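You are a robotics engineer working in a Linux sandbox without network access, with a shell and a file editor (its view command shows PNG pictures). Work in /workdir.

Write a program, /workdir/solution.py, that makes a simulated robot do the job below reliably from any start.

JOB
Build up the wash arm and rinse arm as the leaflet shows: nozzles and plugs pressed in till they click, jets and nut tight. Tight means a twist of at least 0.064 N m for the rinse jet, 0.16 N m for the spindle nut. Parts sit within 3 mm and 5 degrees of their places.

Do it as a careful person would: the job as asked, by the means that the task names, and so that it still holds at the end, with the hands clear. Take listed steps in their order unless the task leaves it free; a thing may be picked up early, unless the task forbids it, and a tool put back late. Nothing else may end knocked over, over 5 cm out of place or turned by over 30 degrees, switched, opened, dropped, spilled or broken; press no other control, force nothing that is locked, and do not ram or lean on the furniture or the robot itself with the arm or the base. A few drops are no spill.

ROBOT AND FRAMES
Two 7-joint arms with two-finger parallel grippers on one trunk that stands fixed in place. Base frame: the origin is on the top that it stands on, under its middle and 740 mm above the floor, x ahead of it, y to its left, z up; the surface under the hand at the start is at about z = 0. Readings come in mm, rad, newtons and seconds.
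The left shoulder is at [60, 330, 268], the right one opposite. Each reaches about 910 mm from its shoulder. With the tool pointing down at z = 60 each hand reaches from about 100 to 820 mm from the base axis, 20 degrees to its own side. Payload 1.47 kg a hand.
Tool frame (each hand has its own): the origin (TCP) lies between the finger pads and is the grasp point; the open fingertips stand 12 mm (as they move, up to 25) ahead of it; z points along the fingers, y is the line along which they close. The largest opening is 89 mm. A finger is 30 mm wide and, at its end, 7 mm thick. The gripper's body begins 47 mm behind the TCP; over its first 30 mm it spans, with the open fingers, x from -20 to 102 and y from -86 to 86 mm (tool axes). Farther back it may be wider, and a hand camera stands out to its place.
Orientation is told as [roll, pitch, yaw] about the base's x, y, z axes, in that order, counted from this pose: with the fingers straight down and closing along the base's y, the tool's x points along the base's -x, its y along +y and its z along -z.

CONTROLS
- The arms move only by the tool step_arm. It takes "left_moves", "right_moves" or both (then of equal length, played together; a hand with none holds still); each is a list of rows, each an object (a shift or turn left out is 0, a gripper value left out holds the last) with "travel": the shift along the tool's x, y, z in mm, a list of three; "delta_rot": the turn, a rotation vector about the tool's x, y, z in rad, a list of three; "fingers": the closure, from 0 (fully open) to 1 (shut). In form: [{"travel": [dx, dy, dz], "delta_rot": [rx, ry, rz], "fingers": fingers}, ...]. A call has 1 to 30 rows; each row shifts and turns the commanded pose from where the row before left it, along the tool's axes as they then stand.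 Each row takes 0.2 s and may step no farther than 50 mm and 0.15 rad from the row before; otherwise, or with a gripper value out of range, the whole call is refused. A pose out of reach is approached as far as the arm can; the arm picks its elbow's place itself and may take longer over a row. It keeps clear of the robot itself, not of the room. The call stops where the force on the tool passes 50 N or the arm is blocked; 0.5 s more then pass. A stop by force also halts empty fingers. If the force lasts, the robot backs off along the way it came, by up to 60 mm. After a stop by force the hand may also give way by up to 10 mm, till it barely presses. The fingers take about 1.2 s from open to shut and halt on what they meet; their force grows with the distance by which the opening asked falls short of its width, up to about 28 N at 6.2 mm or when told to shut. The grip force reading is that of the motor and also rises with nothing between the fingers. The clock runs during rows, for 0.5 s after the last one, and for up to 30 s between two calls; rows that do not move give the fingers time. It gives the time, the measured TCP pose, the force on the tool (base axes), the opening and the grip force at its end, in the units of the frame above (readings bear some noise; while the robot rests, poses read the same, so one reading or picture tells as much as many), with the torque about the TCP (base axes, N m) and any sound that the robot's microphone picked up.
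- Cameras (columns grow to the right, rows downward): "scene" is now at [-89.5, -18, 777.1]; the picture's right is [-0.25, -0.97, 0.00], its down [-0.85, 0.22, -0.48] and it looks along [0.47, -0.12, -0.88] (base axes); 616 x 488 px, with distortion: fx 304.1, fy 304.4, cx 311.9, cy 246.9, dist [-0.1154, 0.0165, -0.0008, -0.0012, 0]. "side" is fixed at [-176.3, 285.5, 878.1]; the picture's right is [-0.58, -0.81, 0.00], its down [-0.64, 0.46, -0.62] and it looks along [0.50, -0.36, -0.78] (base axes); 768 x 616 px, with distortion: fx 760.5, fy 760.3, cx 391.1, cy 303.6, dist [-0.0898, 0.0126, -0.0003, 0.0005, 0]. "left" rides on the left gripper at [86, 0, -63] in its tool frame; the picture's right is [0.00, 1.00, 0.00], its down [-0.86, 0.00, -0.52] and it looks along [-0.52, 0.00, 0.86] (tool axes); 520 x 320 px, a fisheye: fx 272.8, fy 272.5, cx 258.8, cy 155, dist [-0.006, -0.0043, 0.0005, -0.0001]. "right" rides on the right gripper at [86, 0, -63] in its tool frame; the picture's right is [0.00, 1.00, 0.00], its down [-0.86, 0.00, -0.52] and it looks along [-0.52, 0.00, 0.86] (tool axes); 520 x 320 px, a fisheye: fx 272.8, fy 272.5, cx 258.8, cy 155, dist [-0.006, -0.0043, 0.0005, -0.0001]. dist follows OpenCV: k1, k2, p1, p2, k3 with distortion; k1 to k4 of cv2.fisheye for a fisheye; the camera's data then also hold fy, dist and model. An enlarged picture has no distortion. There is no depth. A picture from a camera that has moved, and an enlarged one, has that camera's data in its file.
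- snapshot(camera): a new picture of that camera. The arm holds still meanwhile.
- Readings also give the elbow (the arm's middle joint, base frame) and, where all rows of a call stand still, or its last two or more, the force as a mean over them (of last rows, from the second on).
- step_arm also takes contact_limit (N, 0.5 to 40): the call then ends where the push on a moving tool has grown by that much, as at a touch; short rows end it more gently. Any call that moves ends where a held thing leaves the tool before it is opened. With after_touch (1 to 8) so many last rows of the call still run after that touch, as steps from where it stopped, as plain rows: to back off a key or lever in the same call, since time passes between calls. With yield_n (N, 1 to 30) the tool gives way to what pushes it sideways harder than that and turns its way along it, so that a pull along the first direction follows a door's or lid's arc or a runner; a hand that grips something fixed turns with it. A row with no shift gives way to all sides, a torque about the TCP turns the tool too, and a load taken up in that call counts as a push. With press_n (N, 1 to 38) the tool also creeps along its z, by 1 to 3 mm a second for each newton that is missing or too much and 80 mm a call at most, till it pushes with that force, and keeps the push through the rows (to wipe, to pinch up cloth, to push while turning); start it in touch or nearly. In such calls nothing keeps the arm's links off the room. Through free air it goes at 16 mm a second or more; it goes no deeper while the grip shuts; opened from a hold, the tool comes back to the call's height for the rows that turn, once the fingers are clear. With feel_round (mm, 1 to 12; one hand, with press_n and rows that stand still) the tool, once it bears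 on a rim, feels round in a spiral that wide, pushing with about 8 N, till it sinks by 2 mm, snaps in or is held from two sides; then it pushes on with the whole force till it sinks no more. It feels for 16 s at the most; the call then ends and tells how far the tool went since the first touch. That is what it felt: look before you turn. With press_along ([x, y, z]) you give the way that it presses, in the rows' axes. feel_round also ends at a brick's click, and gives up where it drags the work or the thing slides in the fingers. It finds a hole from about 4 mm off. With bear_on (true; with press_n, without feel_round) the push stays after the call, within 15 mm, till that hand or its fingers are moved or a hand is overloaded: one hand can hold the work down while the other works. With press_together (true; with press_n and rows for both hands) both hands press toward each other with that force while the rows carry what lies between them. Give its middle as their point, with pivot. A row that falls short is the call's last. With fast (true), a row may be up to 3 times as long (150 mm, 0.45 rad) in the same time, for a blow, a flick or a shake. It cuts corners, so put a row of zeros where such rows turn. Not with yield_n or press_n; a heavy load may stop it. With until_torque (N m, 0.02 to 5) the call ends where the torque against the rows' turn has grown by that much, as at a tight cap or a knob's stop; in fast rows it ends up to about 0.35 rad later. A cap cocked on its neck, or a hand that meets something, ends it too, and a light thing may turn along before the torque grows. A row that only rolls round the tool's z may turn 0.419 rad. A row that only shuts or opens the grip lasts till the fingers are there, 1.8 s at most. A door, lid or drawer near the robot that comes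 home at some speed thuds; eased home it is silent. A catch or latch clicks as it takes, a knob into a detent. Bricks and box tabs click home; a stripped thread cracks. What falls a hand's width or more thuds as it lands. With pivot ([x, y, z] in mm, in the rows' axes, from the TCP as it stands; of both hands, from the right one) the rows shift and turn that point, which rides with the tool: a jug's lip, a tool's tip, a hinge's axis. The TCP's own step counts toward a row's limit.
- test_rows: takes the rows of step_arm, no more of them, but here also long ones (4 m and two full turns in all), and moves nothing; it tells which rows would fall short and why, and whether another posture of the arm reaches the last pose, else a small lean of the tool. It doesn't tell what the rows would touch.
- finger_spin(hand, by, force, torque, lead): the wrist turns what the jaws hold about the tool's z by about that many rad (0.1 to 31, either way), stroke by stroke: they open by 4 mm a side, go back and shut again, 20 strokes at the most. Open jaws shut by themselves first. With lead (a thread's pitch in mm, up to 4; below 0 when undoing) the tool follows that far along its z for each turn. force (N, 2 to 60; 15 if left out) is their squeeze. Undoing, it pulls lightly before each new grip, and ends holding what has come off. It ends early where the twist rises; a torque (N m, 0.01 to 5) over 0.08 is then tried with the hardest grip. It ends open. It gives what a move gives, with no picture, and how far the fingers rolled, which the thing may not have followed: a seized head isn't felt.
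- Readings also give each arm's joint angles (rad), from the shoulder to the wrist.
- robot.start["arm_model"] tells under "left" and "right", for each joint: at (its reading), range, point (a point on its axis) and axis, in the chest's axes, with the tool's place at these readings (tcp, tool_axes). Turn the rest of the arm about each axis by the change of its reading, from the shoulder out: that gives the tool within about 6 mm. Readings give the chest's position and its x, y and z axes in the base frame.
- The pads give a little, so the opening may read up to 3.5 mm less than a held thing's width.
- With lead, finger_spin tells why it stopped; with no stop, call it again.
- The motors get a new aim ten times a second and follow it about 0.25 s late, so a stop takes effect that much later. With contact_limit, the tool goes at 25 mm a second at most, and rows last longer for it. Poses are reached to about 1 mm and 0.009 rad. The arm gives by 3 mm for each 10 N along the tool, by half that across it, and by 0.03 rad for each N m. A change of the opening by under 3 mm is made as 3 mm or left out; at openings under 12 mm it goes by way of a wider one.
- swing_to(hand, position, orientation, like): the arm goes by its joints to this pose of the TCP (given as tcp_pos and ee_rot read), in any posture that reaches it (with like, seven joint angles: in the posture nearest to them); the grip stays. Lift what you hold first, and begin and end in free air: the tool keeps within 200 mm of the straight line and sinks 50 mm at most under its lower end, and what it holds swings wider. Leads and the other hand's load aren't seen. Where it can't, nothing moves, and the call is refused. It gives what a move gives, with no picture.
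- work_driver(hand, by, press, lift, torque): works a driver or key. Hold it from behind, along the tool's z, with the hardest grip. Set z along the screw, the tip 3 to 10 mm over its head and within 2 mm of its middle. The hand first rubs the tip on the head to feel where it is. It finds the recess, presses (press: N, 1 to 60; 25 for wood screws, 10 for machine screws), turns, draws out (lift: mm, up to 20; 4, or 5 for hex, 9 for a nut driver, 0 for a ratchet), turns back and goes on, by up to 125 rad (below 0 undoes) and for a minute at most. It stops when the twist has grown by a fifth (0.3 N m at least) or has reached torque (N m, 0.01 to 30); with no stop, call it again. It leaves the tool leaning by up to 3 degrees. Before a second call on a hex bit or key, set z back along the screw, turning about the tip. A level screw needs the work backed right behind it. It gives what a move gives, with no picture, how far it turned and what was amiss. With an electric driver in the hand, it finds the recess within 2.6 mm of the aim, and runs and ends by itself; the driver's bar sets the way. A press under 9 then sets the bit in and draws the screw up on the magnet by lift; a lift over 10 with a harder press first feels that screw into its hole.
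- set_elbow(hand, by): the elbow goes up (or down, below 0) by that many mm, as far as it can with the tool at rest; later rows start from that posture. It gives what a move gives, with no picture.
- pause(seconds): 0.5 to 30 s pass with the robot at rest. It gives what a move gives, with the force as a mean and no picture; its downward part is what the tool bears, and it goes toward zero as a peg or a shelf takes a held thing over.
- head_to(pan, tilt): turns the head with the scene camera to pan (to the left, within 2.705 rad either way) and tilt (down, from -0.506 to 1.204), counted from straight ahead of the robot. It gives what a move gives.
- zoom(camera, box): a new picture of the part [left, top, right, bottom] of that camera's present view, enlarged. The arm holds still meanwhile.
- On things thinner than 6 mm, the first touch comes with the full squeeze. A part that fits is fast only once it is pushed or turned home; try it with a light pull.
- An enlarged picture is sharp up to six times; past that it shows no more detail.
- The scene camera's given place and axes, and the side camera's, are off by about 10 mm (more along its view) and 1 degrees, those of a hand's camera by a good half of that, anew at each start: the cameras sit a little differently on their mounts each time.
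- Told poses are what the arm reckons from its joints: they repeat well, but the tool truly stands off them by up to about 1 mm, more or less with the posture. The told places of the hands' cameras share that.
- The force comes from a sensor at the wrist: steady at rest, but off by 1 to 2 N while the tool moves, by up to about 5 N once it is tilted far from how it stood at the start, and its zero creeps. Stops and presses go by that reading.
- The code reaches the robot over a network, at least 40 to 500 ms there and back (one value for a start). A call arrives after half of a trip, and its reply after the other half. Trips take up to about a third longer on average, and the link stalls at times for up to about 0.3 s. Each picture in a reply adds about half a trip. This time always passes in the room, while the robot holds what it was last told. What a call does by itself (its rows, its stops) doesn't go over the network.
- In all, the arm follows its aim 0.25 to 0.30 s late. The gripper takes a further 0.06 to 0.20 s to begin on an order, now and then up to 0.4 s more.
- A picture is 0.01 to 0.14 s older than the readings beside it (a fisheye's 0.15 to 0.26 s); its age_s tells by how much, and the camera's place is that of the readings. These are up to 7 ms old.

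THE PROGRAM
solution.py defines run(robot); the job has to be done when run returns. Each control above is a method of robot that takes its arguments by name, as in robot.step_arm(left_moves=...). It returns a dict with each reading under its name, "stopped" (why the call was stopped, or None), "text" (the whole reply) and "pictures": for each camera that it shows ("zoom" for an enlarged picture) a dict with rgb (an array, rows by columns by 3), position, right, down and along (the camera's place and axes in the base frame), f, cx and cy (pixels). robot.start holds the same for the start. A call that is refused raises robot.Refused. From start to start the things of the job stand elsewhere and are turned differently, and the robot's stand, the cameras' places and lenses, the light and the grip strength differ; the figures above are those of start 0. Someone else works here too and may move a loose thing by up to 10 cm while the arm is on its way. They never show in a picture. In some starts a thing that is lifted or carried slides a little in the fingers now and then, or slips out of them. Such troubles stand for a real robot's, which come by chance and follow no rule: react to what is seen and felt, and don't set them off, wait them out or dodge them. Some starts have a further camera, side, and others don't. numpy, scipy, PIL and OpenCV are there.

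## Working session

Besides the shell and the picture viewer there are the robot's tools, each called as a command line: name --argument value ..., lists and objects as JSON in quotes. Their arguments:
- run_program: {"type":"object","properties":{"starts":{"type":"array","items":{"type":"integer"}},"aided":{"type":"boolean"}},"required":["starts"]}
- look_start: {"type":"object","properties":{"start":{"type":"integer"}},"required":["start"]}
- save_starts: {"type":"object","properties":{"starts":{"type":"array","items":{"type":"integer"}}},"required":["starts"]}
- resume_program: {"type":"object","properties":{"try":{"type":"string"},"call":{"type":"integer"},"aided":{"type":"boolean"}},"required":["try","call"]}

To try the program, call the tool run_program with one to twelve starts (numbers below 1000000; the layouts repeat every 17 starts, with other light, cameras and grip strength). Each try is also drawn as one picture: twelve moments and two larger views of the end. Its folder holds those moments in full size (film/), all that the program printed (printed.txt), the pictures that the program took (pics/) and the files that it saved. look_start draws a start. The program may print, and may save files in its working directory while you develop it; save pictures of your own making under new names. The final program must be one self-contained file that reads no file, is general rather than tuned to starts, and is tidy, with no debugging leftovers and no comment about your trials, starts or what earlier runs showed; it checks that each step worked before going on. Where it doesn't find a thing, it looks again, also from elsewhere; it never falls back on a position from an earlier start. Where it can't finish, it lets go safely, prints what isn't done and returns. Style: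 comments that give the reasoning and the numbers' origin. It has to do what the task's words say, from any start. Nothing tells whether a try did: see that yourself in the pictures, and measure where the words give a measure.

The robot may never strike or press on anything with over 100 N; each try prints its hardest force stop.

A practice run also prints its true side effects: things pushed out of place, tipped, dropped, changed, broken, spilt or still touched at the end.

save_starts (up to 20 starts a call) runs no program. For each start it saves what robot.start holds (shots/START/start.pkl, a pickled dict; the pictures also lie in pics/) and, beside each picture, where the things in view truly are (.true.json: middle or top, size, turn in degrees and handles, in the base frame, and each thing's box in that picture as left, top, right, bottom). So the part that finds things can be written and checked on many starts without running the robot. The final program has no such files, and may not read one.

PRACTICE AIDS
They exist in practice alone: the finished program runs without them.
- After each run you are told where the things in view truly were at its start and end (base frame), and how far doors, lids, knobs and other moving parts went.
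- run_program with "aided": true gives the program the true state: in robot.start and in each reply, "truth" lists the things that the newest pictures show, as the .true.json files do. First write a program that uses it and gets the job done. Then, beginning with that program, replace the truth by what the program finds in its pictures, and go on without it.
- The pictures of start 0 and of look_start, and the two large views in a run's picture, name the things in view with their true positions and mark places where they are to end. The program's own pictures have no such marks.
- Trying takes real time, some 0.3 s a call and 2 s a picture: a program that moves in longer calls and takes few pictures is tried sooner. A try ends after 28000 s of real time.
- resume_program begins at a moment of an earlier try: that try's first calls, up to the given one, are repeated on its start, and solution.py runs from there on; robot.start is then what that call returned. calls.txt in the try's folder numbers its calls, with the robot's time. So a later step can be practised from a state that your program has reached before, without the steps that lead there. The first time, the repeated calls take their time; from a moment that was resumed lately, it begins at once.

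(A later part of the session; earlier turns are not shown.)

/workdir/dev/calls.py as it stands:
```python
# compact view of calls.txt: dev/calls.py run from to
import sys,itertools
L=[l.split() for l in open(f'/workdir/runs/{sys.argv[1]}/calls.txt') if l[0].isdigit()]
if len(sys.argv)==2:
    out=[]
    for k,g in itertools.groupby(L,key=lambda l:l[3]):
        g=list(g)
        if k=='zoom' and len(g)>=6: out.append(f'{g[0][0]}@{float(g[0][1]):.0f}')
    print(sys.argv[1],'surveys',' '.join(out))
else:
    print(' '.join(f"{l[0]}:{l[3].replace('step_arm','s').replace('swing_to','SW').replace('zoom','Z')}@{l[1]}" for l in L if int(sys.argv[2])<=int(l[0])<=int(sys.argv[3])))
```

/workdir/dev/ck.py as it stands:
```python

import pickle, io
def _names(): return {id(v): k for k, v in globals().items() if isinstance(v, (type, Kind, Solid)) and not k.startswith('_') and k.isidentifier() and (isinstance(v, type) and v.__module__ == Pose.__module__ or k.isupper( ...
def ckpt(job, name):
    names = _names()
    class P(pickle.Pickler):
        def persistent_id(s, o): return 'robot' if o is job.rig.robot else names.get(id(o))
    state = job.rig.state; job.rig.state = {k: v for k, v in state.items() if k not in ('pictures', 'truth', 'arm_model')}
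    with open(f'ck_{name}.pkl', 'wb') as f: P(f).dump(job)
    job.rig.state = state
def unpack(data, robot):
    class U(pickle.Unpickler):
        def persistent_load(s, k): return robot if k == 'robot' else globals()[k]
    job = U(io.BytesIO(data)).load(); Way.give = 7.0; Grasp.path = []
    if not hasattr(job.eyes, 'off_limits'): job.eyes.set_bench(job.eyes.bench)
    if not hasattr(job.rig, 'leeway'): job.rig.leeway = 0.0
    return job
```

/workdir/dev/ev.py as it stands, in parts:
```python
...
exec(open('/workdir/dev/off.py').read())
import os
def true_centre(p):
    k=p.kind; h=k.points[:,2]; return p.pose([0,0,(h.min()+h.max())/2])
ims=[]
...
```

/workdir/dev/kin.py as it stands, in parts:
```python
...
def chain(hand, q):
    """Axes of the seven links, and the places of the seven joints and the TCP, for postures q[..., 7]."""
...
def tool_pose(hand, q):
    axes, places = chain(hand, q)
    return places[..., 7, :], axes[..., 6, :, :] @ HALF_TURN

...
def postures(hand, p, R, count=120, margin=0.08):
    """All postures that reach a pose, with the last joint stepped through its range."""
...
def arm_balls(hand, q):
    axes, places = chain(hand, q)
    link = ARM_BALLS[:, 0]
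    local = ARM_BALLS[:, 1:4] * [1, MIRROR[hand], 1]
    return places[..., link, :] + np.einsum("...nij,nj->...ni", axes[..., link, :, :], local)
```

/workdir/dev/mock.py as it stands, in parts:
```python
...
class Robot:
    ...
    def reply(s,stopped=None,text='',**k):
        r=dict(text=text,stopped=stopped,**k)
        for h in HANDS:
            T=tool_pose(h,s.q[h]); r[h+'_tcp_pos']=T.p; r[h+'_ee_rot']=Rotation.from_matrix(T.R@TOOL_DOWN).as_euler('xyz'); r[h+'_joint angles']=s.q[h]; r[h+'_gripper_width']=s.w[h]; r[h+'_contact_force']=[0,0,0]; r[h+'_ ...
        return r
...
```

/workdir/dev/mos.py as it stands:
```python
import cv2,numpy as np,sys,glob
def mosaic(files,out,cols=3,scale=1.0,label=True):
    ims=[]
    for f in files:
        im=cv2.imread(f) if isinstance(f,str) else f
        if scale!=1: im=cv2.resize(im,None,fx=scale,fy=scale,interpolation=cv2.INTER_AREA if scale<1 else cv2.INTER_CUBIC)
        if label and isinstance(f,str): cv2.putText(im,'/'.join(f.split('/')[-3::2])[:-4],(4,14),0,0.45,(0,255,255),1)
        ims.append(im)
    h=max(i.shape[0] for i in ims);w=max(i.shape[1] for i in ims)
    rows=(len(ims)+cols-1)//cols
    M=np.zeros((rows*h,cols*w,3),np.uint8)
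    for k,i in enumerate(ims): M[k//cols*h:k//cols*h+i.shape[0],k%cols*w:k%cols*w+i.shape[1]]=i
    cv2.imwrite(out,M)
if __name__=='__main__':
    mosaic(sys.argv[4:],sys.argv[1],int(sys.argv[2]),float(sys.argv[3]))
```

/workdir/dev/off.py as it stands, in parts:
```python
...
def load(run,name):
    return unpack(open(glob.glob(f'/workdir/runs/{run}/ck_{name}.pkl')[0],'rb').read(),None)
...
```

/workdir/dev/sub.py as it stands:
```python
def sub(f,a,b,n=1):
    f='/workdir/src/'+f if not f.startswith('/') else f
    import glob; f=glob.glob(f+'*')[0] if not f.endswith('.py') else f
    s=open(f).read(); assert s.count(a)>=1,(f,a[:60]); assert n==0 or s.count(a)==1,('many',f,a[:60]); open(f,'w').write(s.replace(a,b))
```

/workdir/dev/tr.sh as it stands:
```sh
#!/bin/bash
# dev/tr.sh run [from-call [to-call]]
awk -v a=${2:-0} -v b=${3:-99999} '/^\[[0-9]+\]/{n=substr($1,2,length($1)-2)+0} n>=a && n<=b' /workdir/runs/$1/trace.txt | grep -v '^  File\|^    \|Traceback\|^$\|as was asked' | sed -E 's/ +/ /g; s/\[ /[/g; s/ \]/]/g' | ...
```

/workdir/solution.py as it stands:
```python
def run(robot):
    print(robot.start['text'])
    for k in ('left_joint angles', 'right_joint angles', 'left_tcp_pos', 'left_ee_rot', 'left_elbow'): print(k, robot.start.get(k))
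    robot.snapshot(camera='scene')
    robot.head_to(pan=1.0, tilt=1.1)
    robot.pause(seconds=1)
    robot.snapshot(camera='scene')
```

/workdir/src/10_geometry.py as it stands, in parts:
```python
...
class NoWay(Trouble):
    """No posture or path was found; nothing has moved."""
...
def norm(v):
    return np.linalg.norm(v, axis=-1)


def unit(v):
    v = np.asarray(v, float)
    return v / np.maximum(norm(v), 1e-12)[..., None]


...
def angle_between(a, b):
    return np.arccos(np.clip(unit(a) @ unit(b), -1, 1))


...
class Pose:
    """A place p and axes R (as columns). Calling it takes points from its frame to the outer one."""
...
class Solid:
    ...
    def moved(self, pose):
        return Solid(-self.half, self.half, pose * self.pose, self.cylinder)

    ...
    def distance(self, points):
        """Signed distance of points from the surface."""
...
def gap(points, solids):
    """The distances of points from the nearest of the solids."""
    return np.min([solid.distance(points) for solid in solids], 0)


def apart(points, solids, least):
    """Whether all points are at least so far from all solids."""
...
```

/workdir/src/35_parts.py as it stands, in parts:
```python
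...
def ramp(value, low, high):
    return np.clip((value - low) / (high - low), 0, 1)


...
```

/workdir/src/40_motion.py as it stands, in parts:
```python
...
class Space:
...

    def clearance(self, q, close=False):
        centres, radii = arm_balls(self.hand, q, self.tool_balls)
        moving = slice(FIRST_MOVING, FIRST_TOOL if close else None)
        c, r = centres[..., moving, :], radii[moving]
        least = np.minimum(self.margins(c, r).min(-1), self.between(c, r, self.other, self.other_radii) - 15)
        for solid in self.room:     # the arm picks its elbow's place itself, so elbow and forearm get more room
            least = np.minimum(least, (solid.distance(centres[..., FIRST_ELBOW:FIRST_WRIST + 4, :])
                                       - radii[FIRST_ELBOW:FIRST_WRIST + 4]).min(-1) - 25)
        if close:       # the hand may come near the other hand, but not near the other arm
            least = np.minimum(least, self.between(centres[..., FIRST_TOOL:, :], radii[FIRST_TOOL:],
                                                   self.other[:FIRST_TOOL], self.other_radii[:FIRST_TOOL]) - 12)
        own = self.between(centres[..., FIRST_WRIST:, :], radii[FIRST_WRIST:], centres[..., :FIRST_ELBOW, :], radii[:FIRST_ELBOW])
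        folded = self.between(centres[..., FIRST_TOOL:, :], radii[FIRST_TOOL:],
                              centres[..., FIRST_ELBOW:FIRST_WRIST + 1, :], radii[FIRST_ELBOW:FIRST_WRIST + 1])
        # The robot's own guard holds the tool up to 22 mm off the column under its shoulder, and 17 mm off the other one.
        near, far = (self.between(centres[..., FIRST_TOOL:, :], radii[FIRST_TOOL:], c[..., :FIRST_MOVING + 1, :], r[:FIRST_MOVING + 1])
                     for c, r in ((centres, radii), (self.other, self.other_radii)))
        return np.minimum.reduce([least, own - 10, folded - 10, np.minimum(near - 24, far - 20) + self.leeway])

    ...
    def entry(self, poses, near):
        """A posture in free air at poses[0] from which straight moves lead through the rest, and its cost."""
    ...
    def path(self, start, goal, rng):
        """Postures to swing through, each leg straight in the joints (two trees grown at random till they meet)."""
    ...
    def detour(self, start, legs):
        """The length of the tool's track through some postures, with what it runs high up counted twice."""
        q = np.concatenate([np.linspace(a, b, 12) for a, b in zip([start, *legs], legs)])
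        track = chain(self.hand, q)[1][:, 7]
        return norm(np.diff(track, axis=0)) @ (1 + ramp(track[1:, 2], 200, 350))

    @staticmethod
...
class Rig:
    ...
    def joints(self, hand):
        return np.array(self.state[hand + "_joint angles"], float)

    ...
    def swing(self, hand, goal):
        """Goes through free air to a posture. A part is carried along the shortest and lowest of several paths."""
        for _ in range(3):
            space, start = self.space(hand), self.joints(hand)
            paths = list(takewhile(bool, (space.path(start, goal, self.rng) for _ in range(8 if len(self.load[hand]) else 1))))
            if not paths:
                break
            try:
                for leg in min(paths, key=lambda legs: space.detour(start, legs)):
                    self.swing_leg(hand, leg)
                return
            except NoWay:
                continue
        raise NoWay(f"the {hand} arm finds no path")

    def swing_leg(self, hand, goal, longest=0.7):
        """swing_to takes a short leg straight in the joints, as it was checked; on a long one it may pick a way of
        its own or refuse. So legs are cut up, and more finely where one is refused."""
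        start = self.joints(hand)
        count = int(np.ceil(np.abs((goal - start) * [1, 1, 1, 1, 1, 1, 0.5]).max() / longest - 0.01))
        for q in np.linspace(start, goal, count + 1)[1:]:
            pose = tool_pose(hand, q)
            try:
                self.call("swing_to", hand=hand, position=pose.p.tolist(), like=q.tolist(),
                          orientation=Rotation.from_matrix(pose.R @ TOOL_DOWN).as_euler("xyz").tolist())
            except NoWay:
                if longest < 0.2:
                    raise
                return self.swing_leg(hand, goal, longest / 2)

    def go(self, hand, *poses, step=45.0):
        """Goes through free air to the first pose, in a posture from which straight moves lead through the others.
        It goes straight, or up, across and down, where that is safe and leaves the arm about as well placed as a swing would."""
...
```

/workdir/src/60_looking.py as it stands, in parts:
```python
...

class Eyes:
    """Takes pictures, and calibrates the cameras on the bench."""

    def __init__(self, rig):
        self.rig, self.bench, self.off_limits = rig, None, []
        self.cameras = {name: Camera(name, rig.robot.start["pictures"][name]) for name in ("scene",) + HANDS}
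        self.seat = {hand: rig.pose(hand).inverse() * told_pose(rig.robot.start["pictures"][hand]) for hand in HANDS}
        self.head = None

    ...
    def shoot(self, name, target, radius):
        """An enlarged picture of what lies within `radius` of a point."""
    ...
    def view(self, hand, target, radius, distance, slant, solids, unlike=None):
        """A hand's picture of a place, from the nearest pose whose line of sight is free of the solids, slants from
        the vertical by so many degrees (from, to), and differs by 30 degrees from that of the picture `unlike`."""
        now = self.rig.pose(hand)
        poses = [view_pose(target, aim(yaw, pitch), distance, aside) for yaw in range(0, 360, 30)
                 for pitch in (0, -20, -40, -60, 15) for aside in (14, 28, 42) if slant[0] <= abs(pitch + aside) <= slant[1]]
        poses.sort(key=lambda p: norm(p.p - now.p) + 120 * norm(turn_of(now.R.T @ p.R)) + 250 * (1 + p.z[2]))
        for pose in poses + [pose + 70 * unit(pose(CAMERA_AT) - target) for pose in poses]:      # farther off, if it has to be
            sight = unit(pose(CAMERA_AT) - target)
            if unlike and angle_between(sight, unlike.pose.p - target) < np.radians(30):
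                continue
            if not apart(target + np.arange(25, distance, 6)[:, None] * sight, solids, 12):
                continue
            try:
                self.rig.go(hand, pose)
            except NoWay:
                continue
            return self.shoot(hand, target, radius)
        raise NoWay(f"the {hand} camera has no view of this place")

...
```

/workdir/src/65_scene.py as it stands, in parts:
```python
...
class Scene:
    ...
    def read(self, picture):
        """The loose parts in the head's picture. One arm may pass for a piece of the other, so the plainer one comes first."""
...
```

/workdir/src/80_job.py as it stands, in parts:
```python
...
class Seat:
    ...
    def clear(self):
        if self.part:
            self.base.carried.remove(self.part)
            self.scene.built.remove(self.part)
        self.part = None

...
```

```bash
cd /workdir && cat > /tmp/sw5.py <<'E'
exec(open('/workdir/dev/off.py').read())
tot=0; hist=[]
for d in sorted(glob.glob('/workdir/runs/0[345]*_start*')):
    try: M=pickle.load(open(d+'/moves.pkl','rb')); L=pickle.load(open(d+'/log.pkl','rb')); bench=Pose(*L[-1]['bench'])
    except Exception: continue
    S=[m for m in M if 'left_tcp_pos' in m[3] and m[1] in('swing_to','step_arm','finger_spin') and m[0]>60]
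    if not S: continue
    for h in HANDS:
        Q=np.array([m[3][h+'_joint angles'] for m in S]); c,r=arm_balls(h,Q,NO_BALLS)
        for name,sol in (('wall',[x.moved(bench) for x in WALLS]),('next',[NEXT_PLACE.moved(bench)]),('mast',MAST)):
            g=(gap(c[:,4:],sol)-r[4:]); m=g.min(1); last=-99
            for i in np.flatnonzero(m<17):
                if S[i][0]-last>15: j=i+m[i:i+15].argmin(); print(d.split('/')[-1],S[j][0],S[j][1],h[0],name,'%.0f'%m[j],'ball',g[j].argmin()+4,Q[j].round(1),np.round(S[j][3][h+'_tcp_pos']),'wall y',round(bench.p[1]+601))
                last=S[i][0]
E
python3 /tmp/sw5.py | sed -E 's/ +/ /g; s/\. / /g; s/\.\]/]/g' | head -70; sed -n 1,60p dev/mock.py
```

```text
031_start10 409 swing_to r next 11 ball 12 [ 2.3 -1.2 -0.3 2.9 -1.7 1.4 -2.5] [170 4 396] wall y 651
031_start3 383 step_arm r mast 16 ball 24 [ 1.8 -0.3 -0 2.8 2.5 -0.6 1.9] [ 141 -138 100] wall y 601
032_start46 826 swing_to l wall 9 ball 14 [ 1.8 -1.2 -0.8 2.7 0.4 1.2 -0.6] [ 75 67 358] wall y 650
033_start54 699 swing_to l wall 15 ball 26 [-0.3 0 -0.2 2.3 0.9 1.1 0.6] [492 364 169] wall y 601
043_start8 342 swing_to l wall 15 ball 26 [-1.8 -1 0.8 2.8 0.2 1.6 2.4] [ 86 461 165] wall y 600
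043_start8 1141 swing_to l mast 14 ball 14 [-1.9 -1.3 0.5 2.8 0.5 1.6 2.3] [145 498 237] wall y 600
044_start3 95 step_arm l wall 13 ball 14 [ 1.2 -0.8 -0.1 2.7 -0.1 1.2 2.3] [184 116 213] wall y 601
# kinematic mock: python3 dev/mock.py layout...   (tests planning and job logic only)
import glob,sys,time,json,re,traceback
src=''.join(open(f).read() for f in sorted(glob.glob('/workdir/src/*.py')))
src='\n'.join(l for l in src.split('\n') if not ('#DEV' in l and ('.index' in l or 'ckpt' in l)))
V='-v' in sys.argv
exec(re.sub(r'\bprint\((.*#DEV)',r'say(\1',src))
np.set_printoptions(precision=1,suppress=True,linewidth=170)
def say(*a):
    if V or a[0] in ('blocker of',): print('   ',*a)
CAMERA_AXES = np.array([[0, -0.856, -0.517], [1, 0, 0], [0, -0.517, 0.856]])
class Refused(Exception): pass
class Robot:
    Refused=Refused
    def __init__(s):
        s.q={h:PARKING[2].copy() for h in HANDS}; s.w={h:88.7 for h in HANDS}; s.t=0; s.start=s.reply(); s.job=None; s.calls=0
    def reply(s,stopped=None,text='',**k):
        r=dict(text=text,stopped=stopped,**k)
        for h in HANDS:
            T=tool_pose(h,s.q[h]); r[h+'_tcp_pos']=T.p; r[h+'_ee_rot']=Rotation.from_matrix(T.R@TOOL_DOWN).as_euler('xyz'); r[h+'_joint angles']=s.q[h]; r[h+'_gripper_width']=s.w[h]; r[h+'_contact_force']=[0,0,0]; r[h+'_gripper_force']=0
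        return r
    def swing_to(s,hand,like,**k): s.t+=1.5+np.abs(s.q[hand]-like).max(); s.calls+=1; s.q[hand]=np.array(like); return s.reply()
    def finger_spin(s,**k): s.t+=80; return s.reply('rose to the torque',**{'fingers rolled':34})
    def step_arm(s,**k):
        s.calls+=1
        for h in HANDS:
            rows=k.get(h+'_moves',[]); s.t+=0.2*len(rows)+0.45
            for row in rows:
                T=tool_pose(h,s.q[h]); assert norm(np.array(row.get('travel',[0,0,0.])))<=50 and (norm(np.array(row.get('delta_rot',[0,0,0.])))<=0.15 or 'travel' not in row)
                if 'fingers' in row:
                    g=s.job.hands.grip[h]; s.w[h]=max(88.7*(1-row['fingers']),g.width if g else 0); continue
                if row==STILL: continue
                p=follow(h,s.q[h],T*Pose(row.get('travel',[0,0,0]),turn(row.get('delta_rot',[0,0,0]))))
                if p is None: raise RuntimeError('row fails '+h+str(s.q[h]))
                s.q[h]=p[-1]
        return s.reply(text='heard: snap' if 'left_moves' in k and 'right_moves' in k else '')
K={k.name:k for k in SMALL_KINDS+ARMS}
def layout(n,rng):
    T=json.load(open(f'/workdir/shots/{n}/pics/000_scene.true.json'))['things']; parts=[]
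    m=[t for t in T if 'manifold' in t['name']][0]; bench=Pose([320,-50,0] if n==4 else m['centre'][:2]+[0])
    for t in T:
        if t['name'] in K:
            k=K[t['name']]; R=about_z(np.radians(t['yaw']))@turn(np.radians(t['tilt'])*np.eye(3)[0 if k in ARMS else 1]); h=k.points[:,2]
            p=Pose(np.array(t['centre'])-R@[0,0,(h.min()+h.max())/2],R)
            if t['tilt'] in (0,90,180) and k not in ARMS: p=rest_on(k,R,p.p,min((0,8,10),key=lambda f:abs(f-p(k.points)[:,2].min())))
            parts.append(Part(k,p))
    return bench,Part(MANIFOLD,Pose(m['centre'][:2]+[0],about_z(np.radians(-5 if n==4 else 0))),close=True),parts
def trial(n):
    rng=np.random.default_rng(n); robot=Robot(); bench,man,parts=layout(n%17,rng)
    def init(s,rig): s.rig=rig; s.head=None
    Eyes.__init__=init; Eyes.find_bench=lambda s:s.set_bench(bench); Eyes.calibrate=lambda s:None
    Eyes.shoot=lambda s,name,t,r:Picture(np.zeros((4,4,3),np.float32),s.rig.pose(name)*Pose(CAMERA_AT,CAMERA_AXES),100,[2,2])
    def survey(s):
        if s.manifold: return
        s.manifold=man; s.loose=parts; s.update_work()
        for k in (NUT,JET,JET,JET,JET):
            while 1:
                p=bench([rng.uniform(-190,90),rng.uniform(-410,-150),0]); f=s.floor(p); lying=k is JET and rng.random()<0.3
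                a=Part(k,rest_on(k,about_z(rng.uniform(0,7))@about_y(np.pi/2*lying),p,f))
                if f<=8 and apart(np.concatenate([x.skin(4) for x in a.solids()]),[x for o in parts for x in o.solids()]+s.fixtures[:-2]+man.solids(),4) and apart(a.pose(k.points),s.fixtures[-2:],-0.1): parts.append(a); break
    def inspect(s,place):
```

```bash
cd /workdir && sed -n 1,18p src/10_geometry.py; sed -n 60,120p dev/mock.py; python3 - <<'E'
exec(open('/workdir/dev/sub.py').read())
sub('60','''        for pose in poses + [pose + 70 * unit(pose(CAMERA_AT) - target) for pose in poses]:      # farther off, if it has to be
            sight = unit(pose(CAMERA_AT) - target)
            if unlike and angle_between(sight, unlike.pose.p - target) < np.radians(30):
                continue
            if not apart(target + np.arange(25, distance, 6)[:, None] * sight, solids, 12):
                continue
            try:
                self.rig.go(hand, pose)
            except NoWay:
                continue
            return self.shoot(hand, target, radius)
''','''        poses += [pose + 70 * unit(pose(CAMERA_AT) - target) for pose in poses]       # farther off, if it has to be

        @lru_cache(None)
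        def cost(pose):
            sight = unit(pose(CAMERA_AT) - target)
            if (unlike and angle_between(sight, unlike.pose.p - target) < np.radians(30)
                    or not apart(target + np.arange(25, distance, 6)[:, None] * sight, solids, 12)):
                return np.nan
            return self.rig.space(hand).entry([pose], self.rig.joints(hand))[1]

        for (least, most), pose in product(((0, 3), (3, 4.5), (4.5, np.inf)), poses):       # the easy postures first
            if least < cost(pose) <= most:
                with suppress(NoWay):
                    self.rig.go(hand, pose)
                    VIEW_COSTS.append(cost(pose))  #DEV
                    return self.shoot(hand, target, radius)
''')
sub('60','''class Eyes:''','''VIEW_COSTS = []  #DEV
class Eyes:''')
sub('40','''        for solid in self.room:     # the arm picks its elbow's place itself, so elbow and forearm get more room
            least = np.minimum(least, (solid.distance(centres[..., FIRST_ELBOW:FIRST_WRIST + 4, :])
                                       - radii[FIRST_ELBOW:FIRST_WRIST + 4]).min(-1) - 25)
''','''        least = np.minimum(least, self.elbow_room(centres, radii) - 25)
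''')
sub('40','''    def clearance(self, q, close=False):''','''    def elbow_room(self, centres, radii):
        """How far elbow and forearm are from the room. They need more than the rest, as the arm picks its elbow's place itself."""
        return (gap(centres[..., FIRST_ELBOW:FIRST_WRIST + 4, :], self.room) - radii[FIRST_ELBOW:FIRST_WRIST + 4]).min(-1)

    def clearance(self, q, close=False):''')
sub('40','''        """The length of the tool's track through some postures, with what it runs high up counted twice."""
        q = np.concatenate([np.linspace(a, b, 12) for a, b in zip([start, *legs], legs)])
        track = chain(self.hand, q)[1][:, 7]
        return norm(np.diff(track, axis=0)) @ (1 + ramp(track[1:, 2], 200, 350))
''','''        """The length of the tool's track through some postures. What it runs high up counts double, and far more
        what it runs with the elbow near a wall."""
        q = np.concatenate([np.linspace(a, b, 12) for a, b in zip([start, *legs], legs)])
        track, room = chain(self.hand, q)[1][:, 7], self.elbow_room(*arm_balls(self.hand, q[1:], NO_BALLS))
        return norm(np.diff(track, axis=0)) @ (1 + ramp(track[1:, 2], 200, 350) + 8 * ramp(room, 90, 25))
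''')
sub('40','''        """Goes through free air to a posture. A part is carried along the shortest and lowest of several paths."""
        for _ in range(3):
            space, start = self.space(hand), self.joints(hand)
            paths = list(takewhile(bool, (space.path(start, goal, self.rng) for _ in range(8 if len(self.load[hand]) else 1))))
''','''        """Goes through free air to a posture, along the best of several paths."""
        for _ in range(3):
            space, start = self.space(hand), self.joints(hand)
            paths = list(takewhile(bool, (space.path(start, goal, self.rng) for _ in range(8))))
''')
sub('40','''                return self.swing_leg(hand, goal, longest / 2)
''','''                return self.swing_leg(hand, goal, longest / 2)
            if (q != goal).any() and norm(chain(hand, q)[1] - chain(hand, self.joints(hand))[1]).max() > 50:
                raise NoWay(f"the {hand} arm has put its elbow elsewhere")
''')
E
grep -n "^def gap" -A12 src/10_geometry.py
```

```text
from collections import namedtuple
from contextlib import suppress
from copy import copy
from functools import lru_cache
from itertools import islice, product, takewhile

import cv2
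import numpy as np
from scipy import fft, ndimage
from scipy.optimize import least_squares
from scipy.spatial.transform import Rotation

HANDS = ("left", "right")
OTHER = {"left": "right", "right": "left"}
UP = np.array([0.0, 0.0, 1.0])
TOOL_DOWN = np.diag([-1.0, 1.0, -1.0])


    def inspect(s,place):
        s.views(place,55,185)
        for p in s.loose: p.close|=norm(level(p.pose.p-place))<45 and p.kind not in ARMS
    Scene.survey=survey; Scene.inspect=inspect; Scene.refit=lambda s,pics,part,*a,**k:(part.pose,1.0)
    Scene.read_arm=lambda s,pics,part:Part(part.kind,part.pose*Pose([0,0,0],turn([-wrap(part.roll(),np.pi/2),0,0])),1.0,True)
    Hands.centre=lambda s,g,t:None; Hands.is_fast=lambda s,h:True
    def ease(s,hand,most,done=lambda:False):
        if not done(): s.bear(hand,4)
        return done()
    Hands.ease=ease
    globals()['fit']=lambda v,f,start,*a:(start,1.0,None)
    moves=[]; rel=Hands.relocate
    def relocate(s,g,goal): moves.append(f"{g.hand[0]}:{g.part.kind.name.split()[-1]}{g.part.tilt():.0f}>{abs(g.way.tilt):.0f}p{g.way.pitch}{'E' if g.way.by_ends else 'S'*(g.width!=g.part.kind.width)}"); rel(s,g,goal)
    Hands.relocate=relocate
    job=Job(robot); robot.job=job; job.set_up(); t0=time.time(); res='ok'
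    try:
        for seat in job.seats:
            t1=time.time(); job.rig.leeway=0; say('==',seat); job.mount(seat)
            if time.time()-t1>25: moves.append(f'[{seat} {time.time()-t1:.0f}s]')
    except Exception as e:
        res=f'FAIL at {seat}: {e!r}'
        if not isinstance(e,Trouble) or V: traceback.print_exc()
    Hands.relocate=rel; globals().update(job=job,seat=seat)
    print(n,res,f'cpu {time.time()-t0:.0f} sim {robot.t:.0f} calls {robot.calls}',' '.join(moves),flush=True)
for a in sys.argv[1:]:
    if a.isdigit(): trial(int(a))
def why(job,part,ways):
    P=job.planner; G=list(P.grasps(part,ways)); print('geometric',len(G),[(g.way.pitch,round(g.way.tilt),round(np.degrees(angle_between(g.tool().z,-UP)))) for g in G][:14])
    for h in HANDS:
        for g in G[:6]:
            sp=job.rig.space(h,hand_balls(g.opening),alone=True); q=postures(h,g.tool()); n0=len(q)
            q=q[(np.abs(q[:, 0]) < 2.6) & (np.abs(q[:, 2]) < 2.4) & (q[:, 3] > 0.55)]
            c=sp.clearance(q,True) if len(q) else [-99]; hov=sp.above(g.approach())
            print(h,n0,len(q),'best clear %.0f'%np.max(c),q[np.argmax(c)] if len(q) else '', 'hover',hov.p-g.tool().p,'entry',sp.entry([hov,g.approach(),g.tool()],job.rig.joints(h))[1])
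187:def gap(points, solids):
188-    """The distances of points from the nearest of the solids."""
189-    return np.min([solid.distance(points) for solid in solids], 0)
190-
191-
192-def apart(points, solids, least):
193-    """Whether all points are at least so far from all solids."""
194-    points = points.reshape(-1, 3)
195-    low, high = points.min(0) - least, points.max(0) + least
196-    for solid in solids:
197-        reach = solid.extent()
198-        if (solid.pose.p - reach < high).all() and (solid.pose.p + reach > low).all():
199-            near = points[points[:, 2] < solid.pose.p[2] + reach[2] + least]
```

```bash
cd /workdir && python3 - <<'E'
exec(open('/workdir/dev/sub.py').read())
sub('40','''            if (q != goal).any() and norm(chain(hand, q)[1] - chain(hand, self.joints(hand))[1]).max() > 50:
                raise NoWay(f"the {hand} arm has put its elbow elsewhere")
''','''            if norm(chain(hand, q)[1] - chain(hand, self.joints(hand))[1]).max() > 60:      # the checked path doesn't start here
                raise NoWay(f"the {hand} arm has put its elbow elsewhere")
''')
sub('/workdir/dev/mock.py',"src=''.join(open(f).read() for f in sorted(glob.glob('/workdir/src/*.py')))","import os\nsrc=''.join(open(f).read() for f in sorted(glob.glob(os.environ.get('SRC','/workdir/src')+'/*.py')))\nSW=[]")
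sub('/workdir/dev/mock.py',"s.q[hand]=np.array(like); return s.reply()","s.q[hand]=np.array(like); c,r=arm_balls(hand,s.q[hand],NO_BALLS); SW.append((tool_pose(hand,s.q[hand]).p[2],(gap(c[11:24],s.job.rig.room)-r[11:24]).min(),like[1],like[5])); return s.reply()")
sub('/workdir/dev/mock.py',"    print(n,res,f'cpu","    A=np.array(SW); SW.clear(); print('  swings',len(A),'z>550',(A[:,0]>550).sum(),'max',A[:,0].max().round(),'room<40',(A[:,1]<40).sum(),'back',(A[:,2]<-0.8).sum(),'back&near',((A[:,2]<-0.7)&(A[:,1]<60)).sum(),'views',np.percentile(globals().get('VIEW_COSTS') or [0],[50,75,90,97,100]))\n    print(n,res,f'cpu")
E
ls -d /tmp/src_*; (SRC=/tmp/src_048 OMP_NUM_THREADS=1 timeout 560 python3 dev/mock.py 2 4 1 > /tmp/m_old.txt 2>&1 &) ; OMP_NUM_THREADS=1 timeout 560 python3 dev/mock.py 2 4 1 > /tmp/m_new.txt 2>&1; sleep 5; cut -c1-250 /tmp/m_old.txt; echo; cut -c1-250 /tmp/m_new.txt
```

```text
/tmp/src_030
/tmp/src_031
/tmp/src_032
/tmp/src_033
/tmp/src_037
/tmp/src_038
/tmp/src_044
/tmp/src_045
/tmp/src_046
/tmp/src_048
    blocker of jet[ 145.4 -388.5   14. ] t0 a-134 s1.00 : nut[ 203.3 -382.4   26.8] t0 a-33 s1.00?
    blocker of jet[ 145.4 -388.5   14. ] t0 a-134 s1.00 : nut[ 203.3 -382.4   26.8] t0 a-33 s1.00
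  swings 284 z>550 0 max 488.0 room<40 7 back 16 back&near 2 views [0. 0. 0. 0. 0.]
2 ok cpu 155 sim 2334 calls 928 r:bush0>0p0 r:jet0>0p0 r:nozzle90>0p-60 l:nozzle90>90p-15 l:nozzle90>0p30 l:nozzle90>90p-15 l:nozzle90>0p-60 l:nozzle90>90p0 l:nozzle90>0p-60 l:nozzle90>0p-48 l:nozzle90>90p0E l:nozzle90>0p-56 l:jet0>0p-48 r:jet0>0p30 
    blocker of jet[ 152.6 -302.1   22. ] t0 a-38 s1.00 : jet[ 167.4 -330.6   22. ] t0 a-159 s1.00
  swings 231 z>550 0 max 414.0 room<40 3 back 11 back&near 5 views [0. 0. 0. 0. 0.]
4 ok cpu 118 sim 2304 calls 909 r:sleeve0>0p0 r:washer0>0p0 r:jet0>0p0 l:nozzle90>90p0 l:nozzle90>0p-60 l:nozzle90>90p15 l:nozzle90>0p-60 l:nozzle90>90p30 l:nozzle90>0p-56 l:nozzle90>90p0E l:nozzle90>90p15 r:nozzle90>0p-60 l:nozzle90>0p-60 r:jet0>0p-
    blocker of nozzle[164.9 300.2  18.4] t90 a-139 s1.00 : None
    blocker of nozzle[164.9 300.2  18.4] t90 a-139 s1.00 : None
    blocker of nozzle[164.9 300.2  18.4] t90 a-139 s1.00 : None
    blocker of nozzle[164.9 300.2  18.4] t90 a-139 s1.00 : None
    blocker of nozzle[164.9 300.2  18.4] t90 a-139 s1.00 : None
  swings 238 z>550 0 max 528.0 room<40 4 back 18 back&near 9 views [0. 0. 0. 0. 0.]
1 ok cpu 169 sim 2184 calls 857 r:sleeve0>0p0 r:nut0>0p0 l:nozzle90>90p15 l:nozzle90>0p-60 l:nozzle90>90p34 l:nozzle90>0p-56 l:nozzle90>0p30 [wash nozzle at -60 mm 61s] l:nozzle90>0p-60 [wash nozzle at -100 mm 39s] l:nozzle90>90p-30 r:nozzle90>0p-60 

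    blocker of jet[ 145.4 -388.5   14. ] t0 a-134 s1.00 : nut[ 203.3 -382.4   26.8] t0 a-33 s1.00?
    blocker of jet[ 145.4 -388.5   14. ] t0 a-134 s1.00 : nut[ 203.3 -382.4   26.8] t0 a-33 s1.00
  swings 218 z>550 0 max 414.0 room<40 3 back 12 back&near 6 views [1.9 2.4 2.7 2.9 2.9]
2 ok cpu 149 sim 2229 calls 872 r:bush0>0p0 r:jet0>0p0 r:nozzle90>0p-60 l:nozzle90>90p-15 l:nozzle90>0p30 l:nozzle90>90p-15 l:nozzle90>0p-60 l:nozzle90>90p0 l:nozzle90>0p-56 l:nozzle90>0p-48 l:nozzle90>90p0E l:nozzle90>0p-56 l:jet0>0p-48 r:jet0>0p30 
    blocker of jet[ 152.6 -302.1   22. ] t0 a-38 s1.00 : jet[ 167.4 -330.6   22. ] t0 a-159 s1.00
  swings 202 z>550 0 max 432.0 room<40 2 back 8 back&near 4 views [1.7 2.3 2.8 2.9 3. ]
4 ok cpu 127 sim 2265 calls 886 r:sleeve0>0p0 r:washer0>0p0 r:jet0>0p0 l:nozzle90>90p0 l:nozzle90>0p-60 l:nozzle90>90p15 l:nozzle90>0p-60 l:nozzle90>90p30 l:nozzle90>0p-56 l:nozzle90>90p0E l:nozzle90>90p15 r:nozzle90>0p-60 l:nozzle90>0p-60 r:jet0>0p-
    blocker of nozzle[164.9 300.2  18.4] t90 a-139 s1.00 : None
    blocker of nozzle[164.9 300.2  18.4] t90 a-139 s1.00 : None
    blocker of nozzle[164.9 300.2  18.4] t90 a-139 s1.00 : None
    blocker of nozzle[164.9 300.2  18.4] t90 a-139 s1.00 : None
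    blocker of nozzle[164.9 300.2  18.4] t90 a-139 s1.00 : None
  swings 207 z>550 0 max 455.0 room<40 0 back 4 back&near 0 views [1.8 2.3 2.7 2.9 3. ]
1 ok cpu 177 sim 2139 calls 833 r:sleeve0>0p0 r:nut0>0p0 l:nozzle90>90p15 l:nozzle90>0p-60 l:nozzle90>90p34 l:nozzle90>0p-56 l:nozzle90>0p30 [wash nozzle at -60 mm 60s] l:nozzle90>0p-60 [wash nozzle at -100 mm 38s] l:nozzle90>90p-30 r:nozzle90>0p-60 
```

```bash
cd /workdir && cat > /tmp/sw6.py <<'E'
import glob,pickle,collections,re
allk=collections.Counter()
for f in sorted(glob.glob('/workdir/runs/0[2-5]*/moves.pkl')):
    try: M=pickle.load(open(f,'rb'))
    except Exception as e: continue
    for n,c,a,r,t in M:
        for k in r:
            allk[re.sub(r'[0-9.]+','N',k)]+=1
            if 'leant' in k: print(f.split('/')[-2],n,c,k)
    h=[r.get('hardest press of base, trunk or arm so far') for n,c,a,r,t in M if 'hardest press of base, trunk or arm so far' in r]
    if h: print(f,h[-1])
print(allk)
E
python3 /tmp/sw6.py | cut -c1-3000; python3 dev/calls.py 038_start75 | cut -c1-300
```

```text
031_start8 664 step_arm the right wrist leant on something, up to 15 N
031_start8 665 step_arm the right wrist leant on something, up to 16 N
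031_start8 666 step_arm the right wrist leant on something, up to 13 N
031_start8 667 step_arm the right wrist leant on something, up to 10 N
Counter({'stopped': 74699, 'time_s': 61504, 'left_tcp_pos': 61504, 'left_ee_rot': 61504, 'left_contact_force': 61504, 'left_torque': 61504, 'left_gripper_width': 61504, 'left_gripper_force': 61504, 'left_joint angles': 61504, 'left_elbow': 61504, 'right_tcp_pos': 61504, 'right_ee_rot': 61504, 'right_contact_force': 61504, 'right_torque': 61504, 'right_gripper_width': 61504, 'right_gripper_force': 61504, 'right_joint angles': 61504, 'right_elbow': 61504, 'chest position': 61504, 'chest axes': 61504, 'head pan, tilt': 61504, 'truth': 54364, "left joints allow a turn about the tool's z of": 27371, "right joints allow a turn about the tool's z of": 23037, 'left_mean force': 21685, 'right_mean force': 21685, 'N times; it has an f, cx and cy of its own': 13139, 'stops so far': 1966, 'stopped in row N (left hand)': 1759, 'stopped in row N (right hand)': 1240, 'heard': 269, 'fingers rolled': 202, 'strokes': 202, 'left hand out of reach, approached as far as the arm can': 87, 'taken': 56, 'the right tool went since the first touch': 39, 'right hand out of reach, approached as far as the arm can': 31, 'the left tool went since the first touch': 30, 'stopped (left hand)': 5, 'the right wrist leant on something, up to N N': 4, 'stopped (right hand)': 2})
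038_start75 surveys 56@71 1334@2204 1534@2701
```

```bash
cd /workdir && W=200 dev/tr.sh 031_start8 640 675 | head -30; cat > /tmp/sw7.py <<'E'
exec(open('/workdir/dev/off.py').read())
M=pickle.load(open('/workdir/runs/031_start8/moves.pkl','rb')); L=pickle.load(open('/workdir/runs/031_start8/log.pkl','rb')); bench=Pose(*L[-1]['bench']); print(bench.p)
for n,c,a,r,t in M:
    if 660<=n<=669 and 'left_tcp_pos' in r:
        h='right'; q=np.array(r[h+'_joint angles']); cc,rr=arm_balls(h,q,NO_BALLS)
        g=gap(cc,MAST)-rr; lo=cc[:,2]-rr
        print(n,c,q,r[h+'_tcp_pos'],r[h+'_ee_rot'],'mast',g[4:].argmin()+4,g[4:].min().round(),'low',lo[4:].argmin()+4,lo[4:].min().round(),cc[24:].round().tolist())
E
python3 /tmp/sw7.py | cut -c1-330
```

```text
[643] refit jet[252.3 -226.2 19.] t180 a-180 s0.52 by [-0.32 0.38 0.] [0.03 0.02 0.07] 0.88 pic 109
[646] touched True True -0.7 [-0.46 -0.3 -0.5]
[648] grip 20.5 21 27.8 [2.3 0.71 1.77]
[650] put down at [440.55 -240.09 19.46]
[653] REFUSED swing_to it found no way there; nothing moved
[661] in hand [-0.44 -0.04 -0.48] [-0. 0.11 0.] 0.46 w 20.5 pic 110
[661] slid? [-6.02 -0.25 1.57] [-0.01 -14.71 0.] 0.68
[664] lower 46.9 -> 8 False [4.04 0.95 12.17] [0.27 -0.35 0.04]
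[669] lower 12.7 -> -6 True [0.74 -0.65 2.17] [0.27 -0.35 0.14]
[369.83  -0.3    0.  ]
660 step_arm [ 0.95  0.78 -0.52  1.67 -0.2   1.67  2.57] [447.4, -228.7, 84.0] [0.0, 1.049, 1.046] mast 8 118.0 low 28 130.0 [[503.0, -50.0, 262.0], [530.0, -47.0, 233.0], [563.0, -29.0, 217.0], [544.0, -63.0, 194.0], [524.0, -96.0, 172.0]]
662 step_arm [ 0.94  1.   -0.51  1.45 -0.25  1.9   2.53] [447.5, -226.2, 83.7] [0.007, 1.303, 1.052] mast 8 106.0 low 28 88.0 [[521.0, -13.0, 209.0], [545.0, -16.0, 177.0], [576.0, -3.0, 154.0], [555.0, -41.0, 142.0], [533.0, -78.0, 130.0]]
663 step_arm [ 0.94  1.   -0.51  1.44 -0.25  1.9   2.53] [448.5, -226.4, 83.7] [0.007, 1.303, 1.052] mast 8 106.0 low 28 88.0 [[522.0, -13.0, 209.0], [546.0, -17.0, 177.0], [577.0, -4.0, 154.0], [556.0, -42.0, 142.0], [534.0, -79.0, 130.0]]
664 step_arm [ 0.92  1.08 -0.49  1.4  -0.21  1.87  2.56] [452.4, -225.1, 49.0] [-0.021, 1.293, 1.025] mast 8 103.0 low 28 55.0 [[526.0, -13.0, 177.0], [550.0, -16.0, 145.0], [581.0, -2.0, 122.0], [559.0, -40.0, 110.0], [537.0, -77.0, 97.0]]
665 step_arm [ 0.93  1.07 -0.49  1.43 -0.22  1.85  2.56] [447.4, -227.7, 47.3] [0.009, 1.297, 1.056] mast 8 104.0 low 28 53.0 [[522.0, -16.0, 175.0], [545.0, -19.0, 143.0], [576.0, -5.0, 120.0], [554.0, -43.0, 107.0], [533.0, -80.0, 95.0]]
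666 step_arm [ 0.93  1.08 -0.49  1.41 -0.22  1.87  2.56] [446.7, -224.7, 47.7] [0.016, 1.306, 1.061] mast 8 103.0 low 28 52.0 [[522.0, -12.0, 174.0], [545.0, -16.0, 142.0], [576.0, -2.0, 118.0], [554.0, -40.0, 106.0], [532.0, -77.0, 94.0]]
667 step_arm [ 0.92  1.08 -0.49  1.41 -0.22  1.87  2.55] [446.8, -226.6, 47.8] [0.025, 1.309, 1.07] mast 8 103.0 low 28 52.0 [[522.0, -14.0, 173.0], [546.0, -18.0, 141.0], [577.0, -4.0, 117.0], [555.0, -42.0, 106.0], [533.0, -79.0, 94.0]]
668 step_arm [ 0.92  1.08 -0.49  1.41 -0.22  1.87  2.55] [449.4, -226.5, 49.5] [-0.005, 1.304, 1.042] mast 8 103.0 low 28 54.0 [[524.0, -14.0, 175.0], [547.0, -18.0, 143.0], [578.0, -4.0, 120.0], [557.0, -42.0, 108.0], [535.0, -79.0, 96.0]]
669 step_arm [ 0.92  1.1  -0.49  1.4  -0.21  1.85  2.56] [449.1, -226.7, 39.0] [0.0, 1.3, 1.047] mast 8 103.0 low 28 44.0 [[523.0, -14.0, 166.0], [546.0, -17.0, 134.0], [577.0, -3.0, 110.0], [555.0, -41.0, 98.0], [534.0, -78.0, 86.0]]
```

```bash
cd /workdir && ls && wc -l src/*.py && cat dev/final.sh && cat dev/build.sh
```

```text
dev
pics
runs
shots
solution.py
src
start0
    10 src/00_head.py
   203 src/10_geometry.py
   146 src/20_arm.py
    17 src/30_bench.py
   219 src/35_parts.py
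   354 src/40_motion.py
   372 src/50_vision.py
   184 src/60_looking.py
   263 src/65_scene.py
   432 src/70_grasps.py
   360 src/75_handling.py
   357 src/80_job.py
     4 src/90_main.py
  2921 total
#!/bin/bash
# the tidy program: src without the #DEV lines
cd /workdir && python3 - <<'P'
import glob,re,ast
s=''.join(l for f in sorted(glob.glob('src/*.py')) for l in open(f) if '#DEV' not in l)
s=re.sub(r'\n{4,}','\n\n\n',s)
s=re.sub(r'\n+(# -{20,})',r'\n\n\n\1',s).rstrip('\n')+'\n'
ast.parse(s); open('solution.py','w').write(s)
P
#!/bin/bash
# usage: dev/build.sh runfile   (src + tracing + runfile; #DEV prints go to trace.txt)
cd /workdir && cat src/*.py | sed -E '/#DEV/s/\bprint\(/say(/' > solution.py && cat dev/trace.py dev/ck.py dev/drops.py "$1" >> solution.py && python3 -c "import ast;ast.parse(open('solution.py').read())"
```

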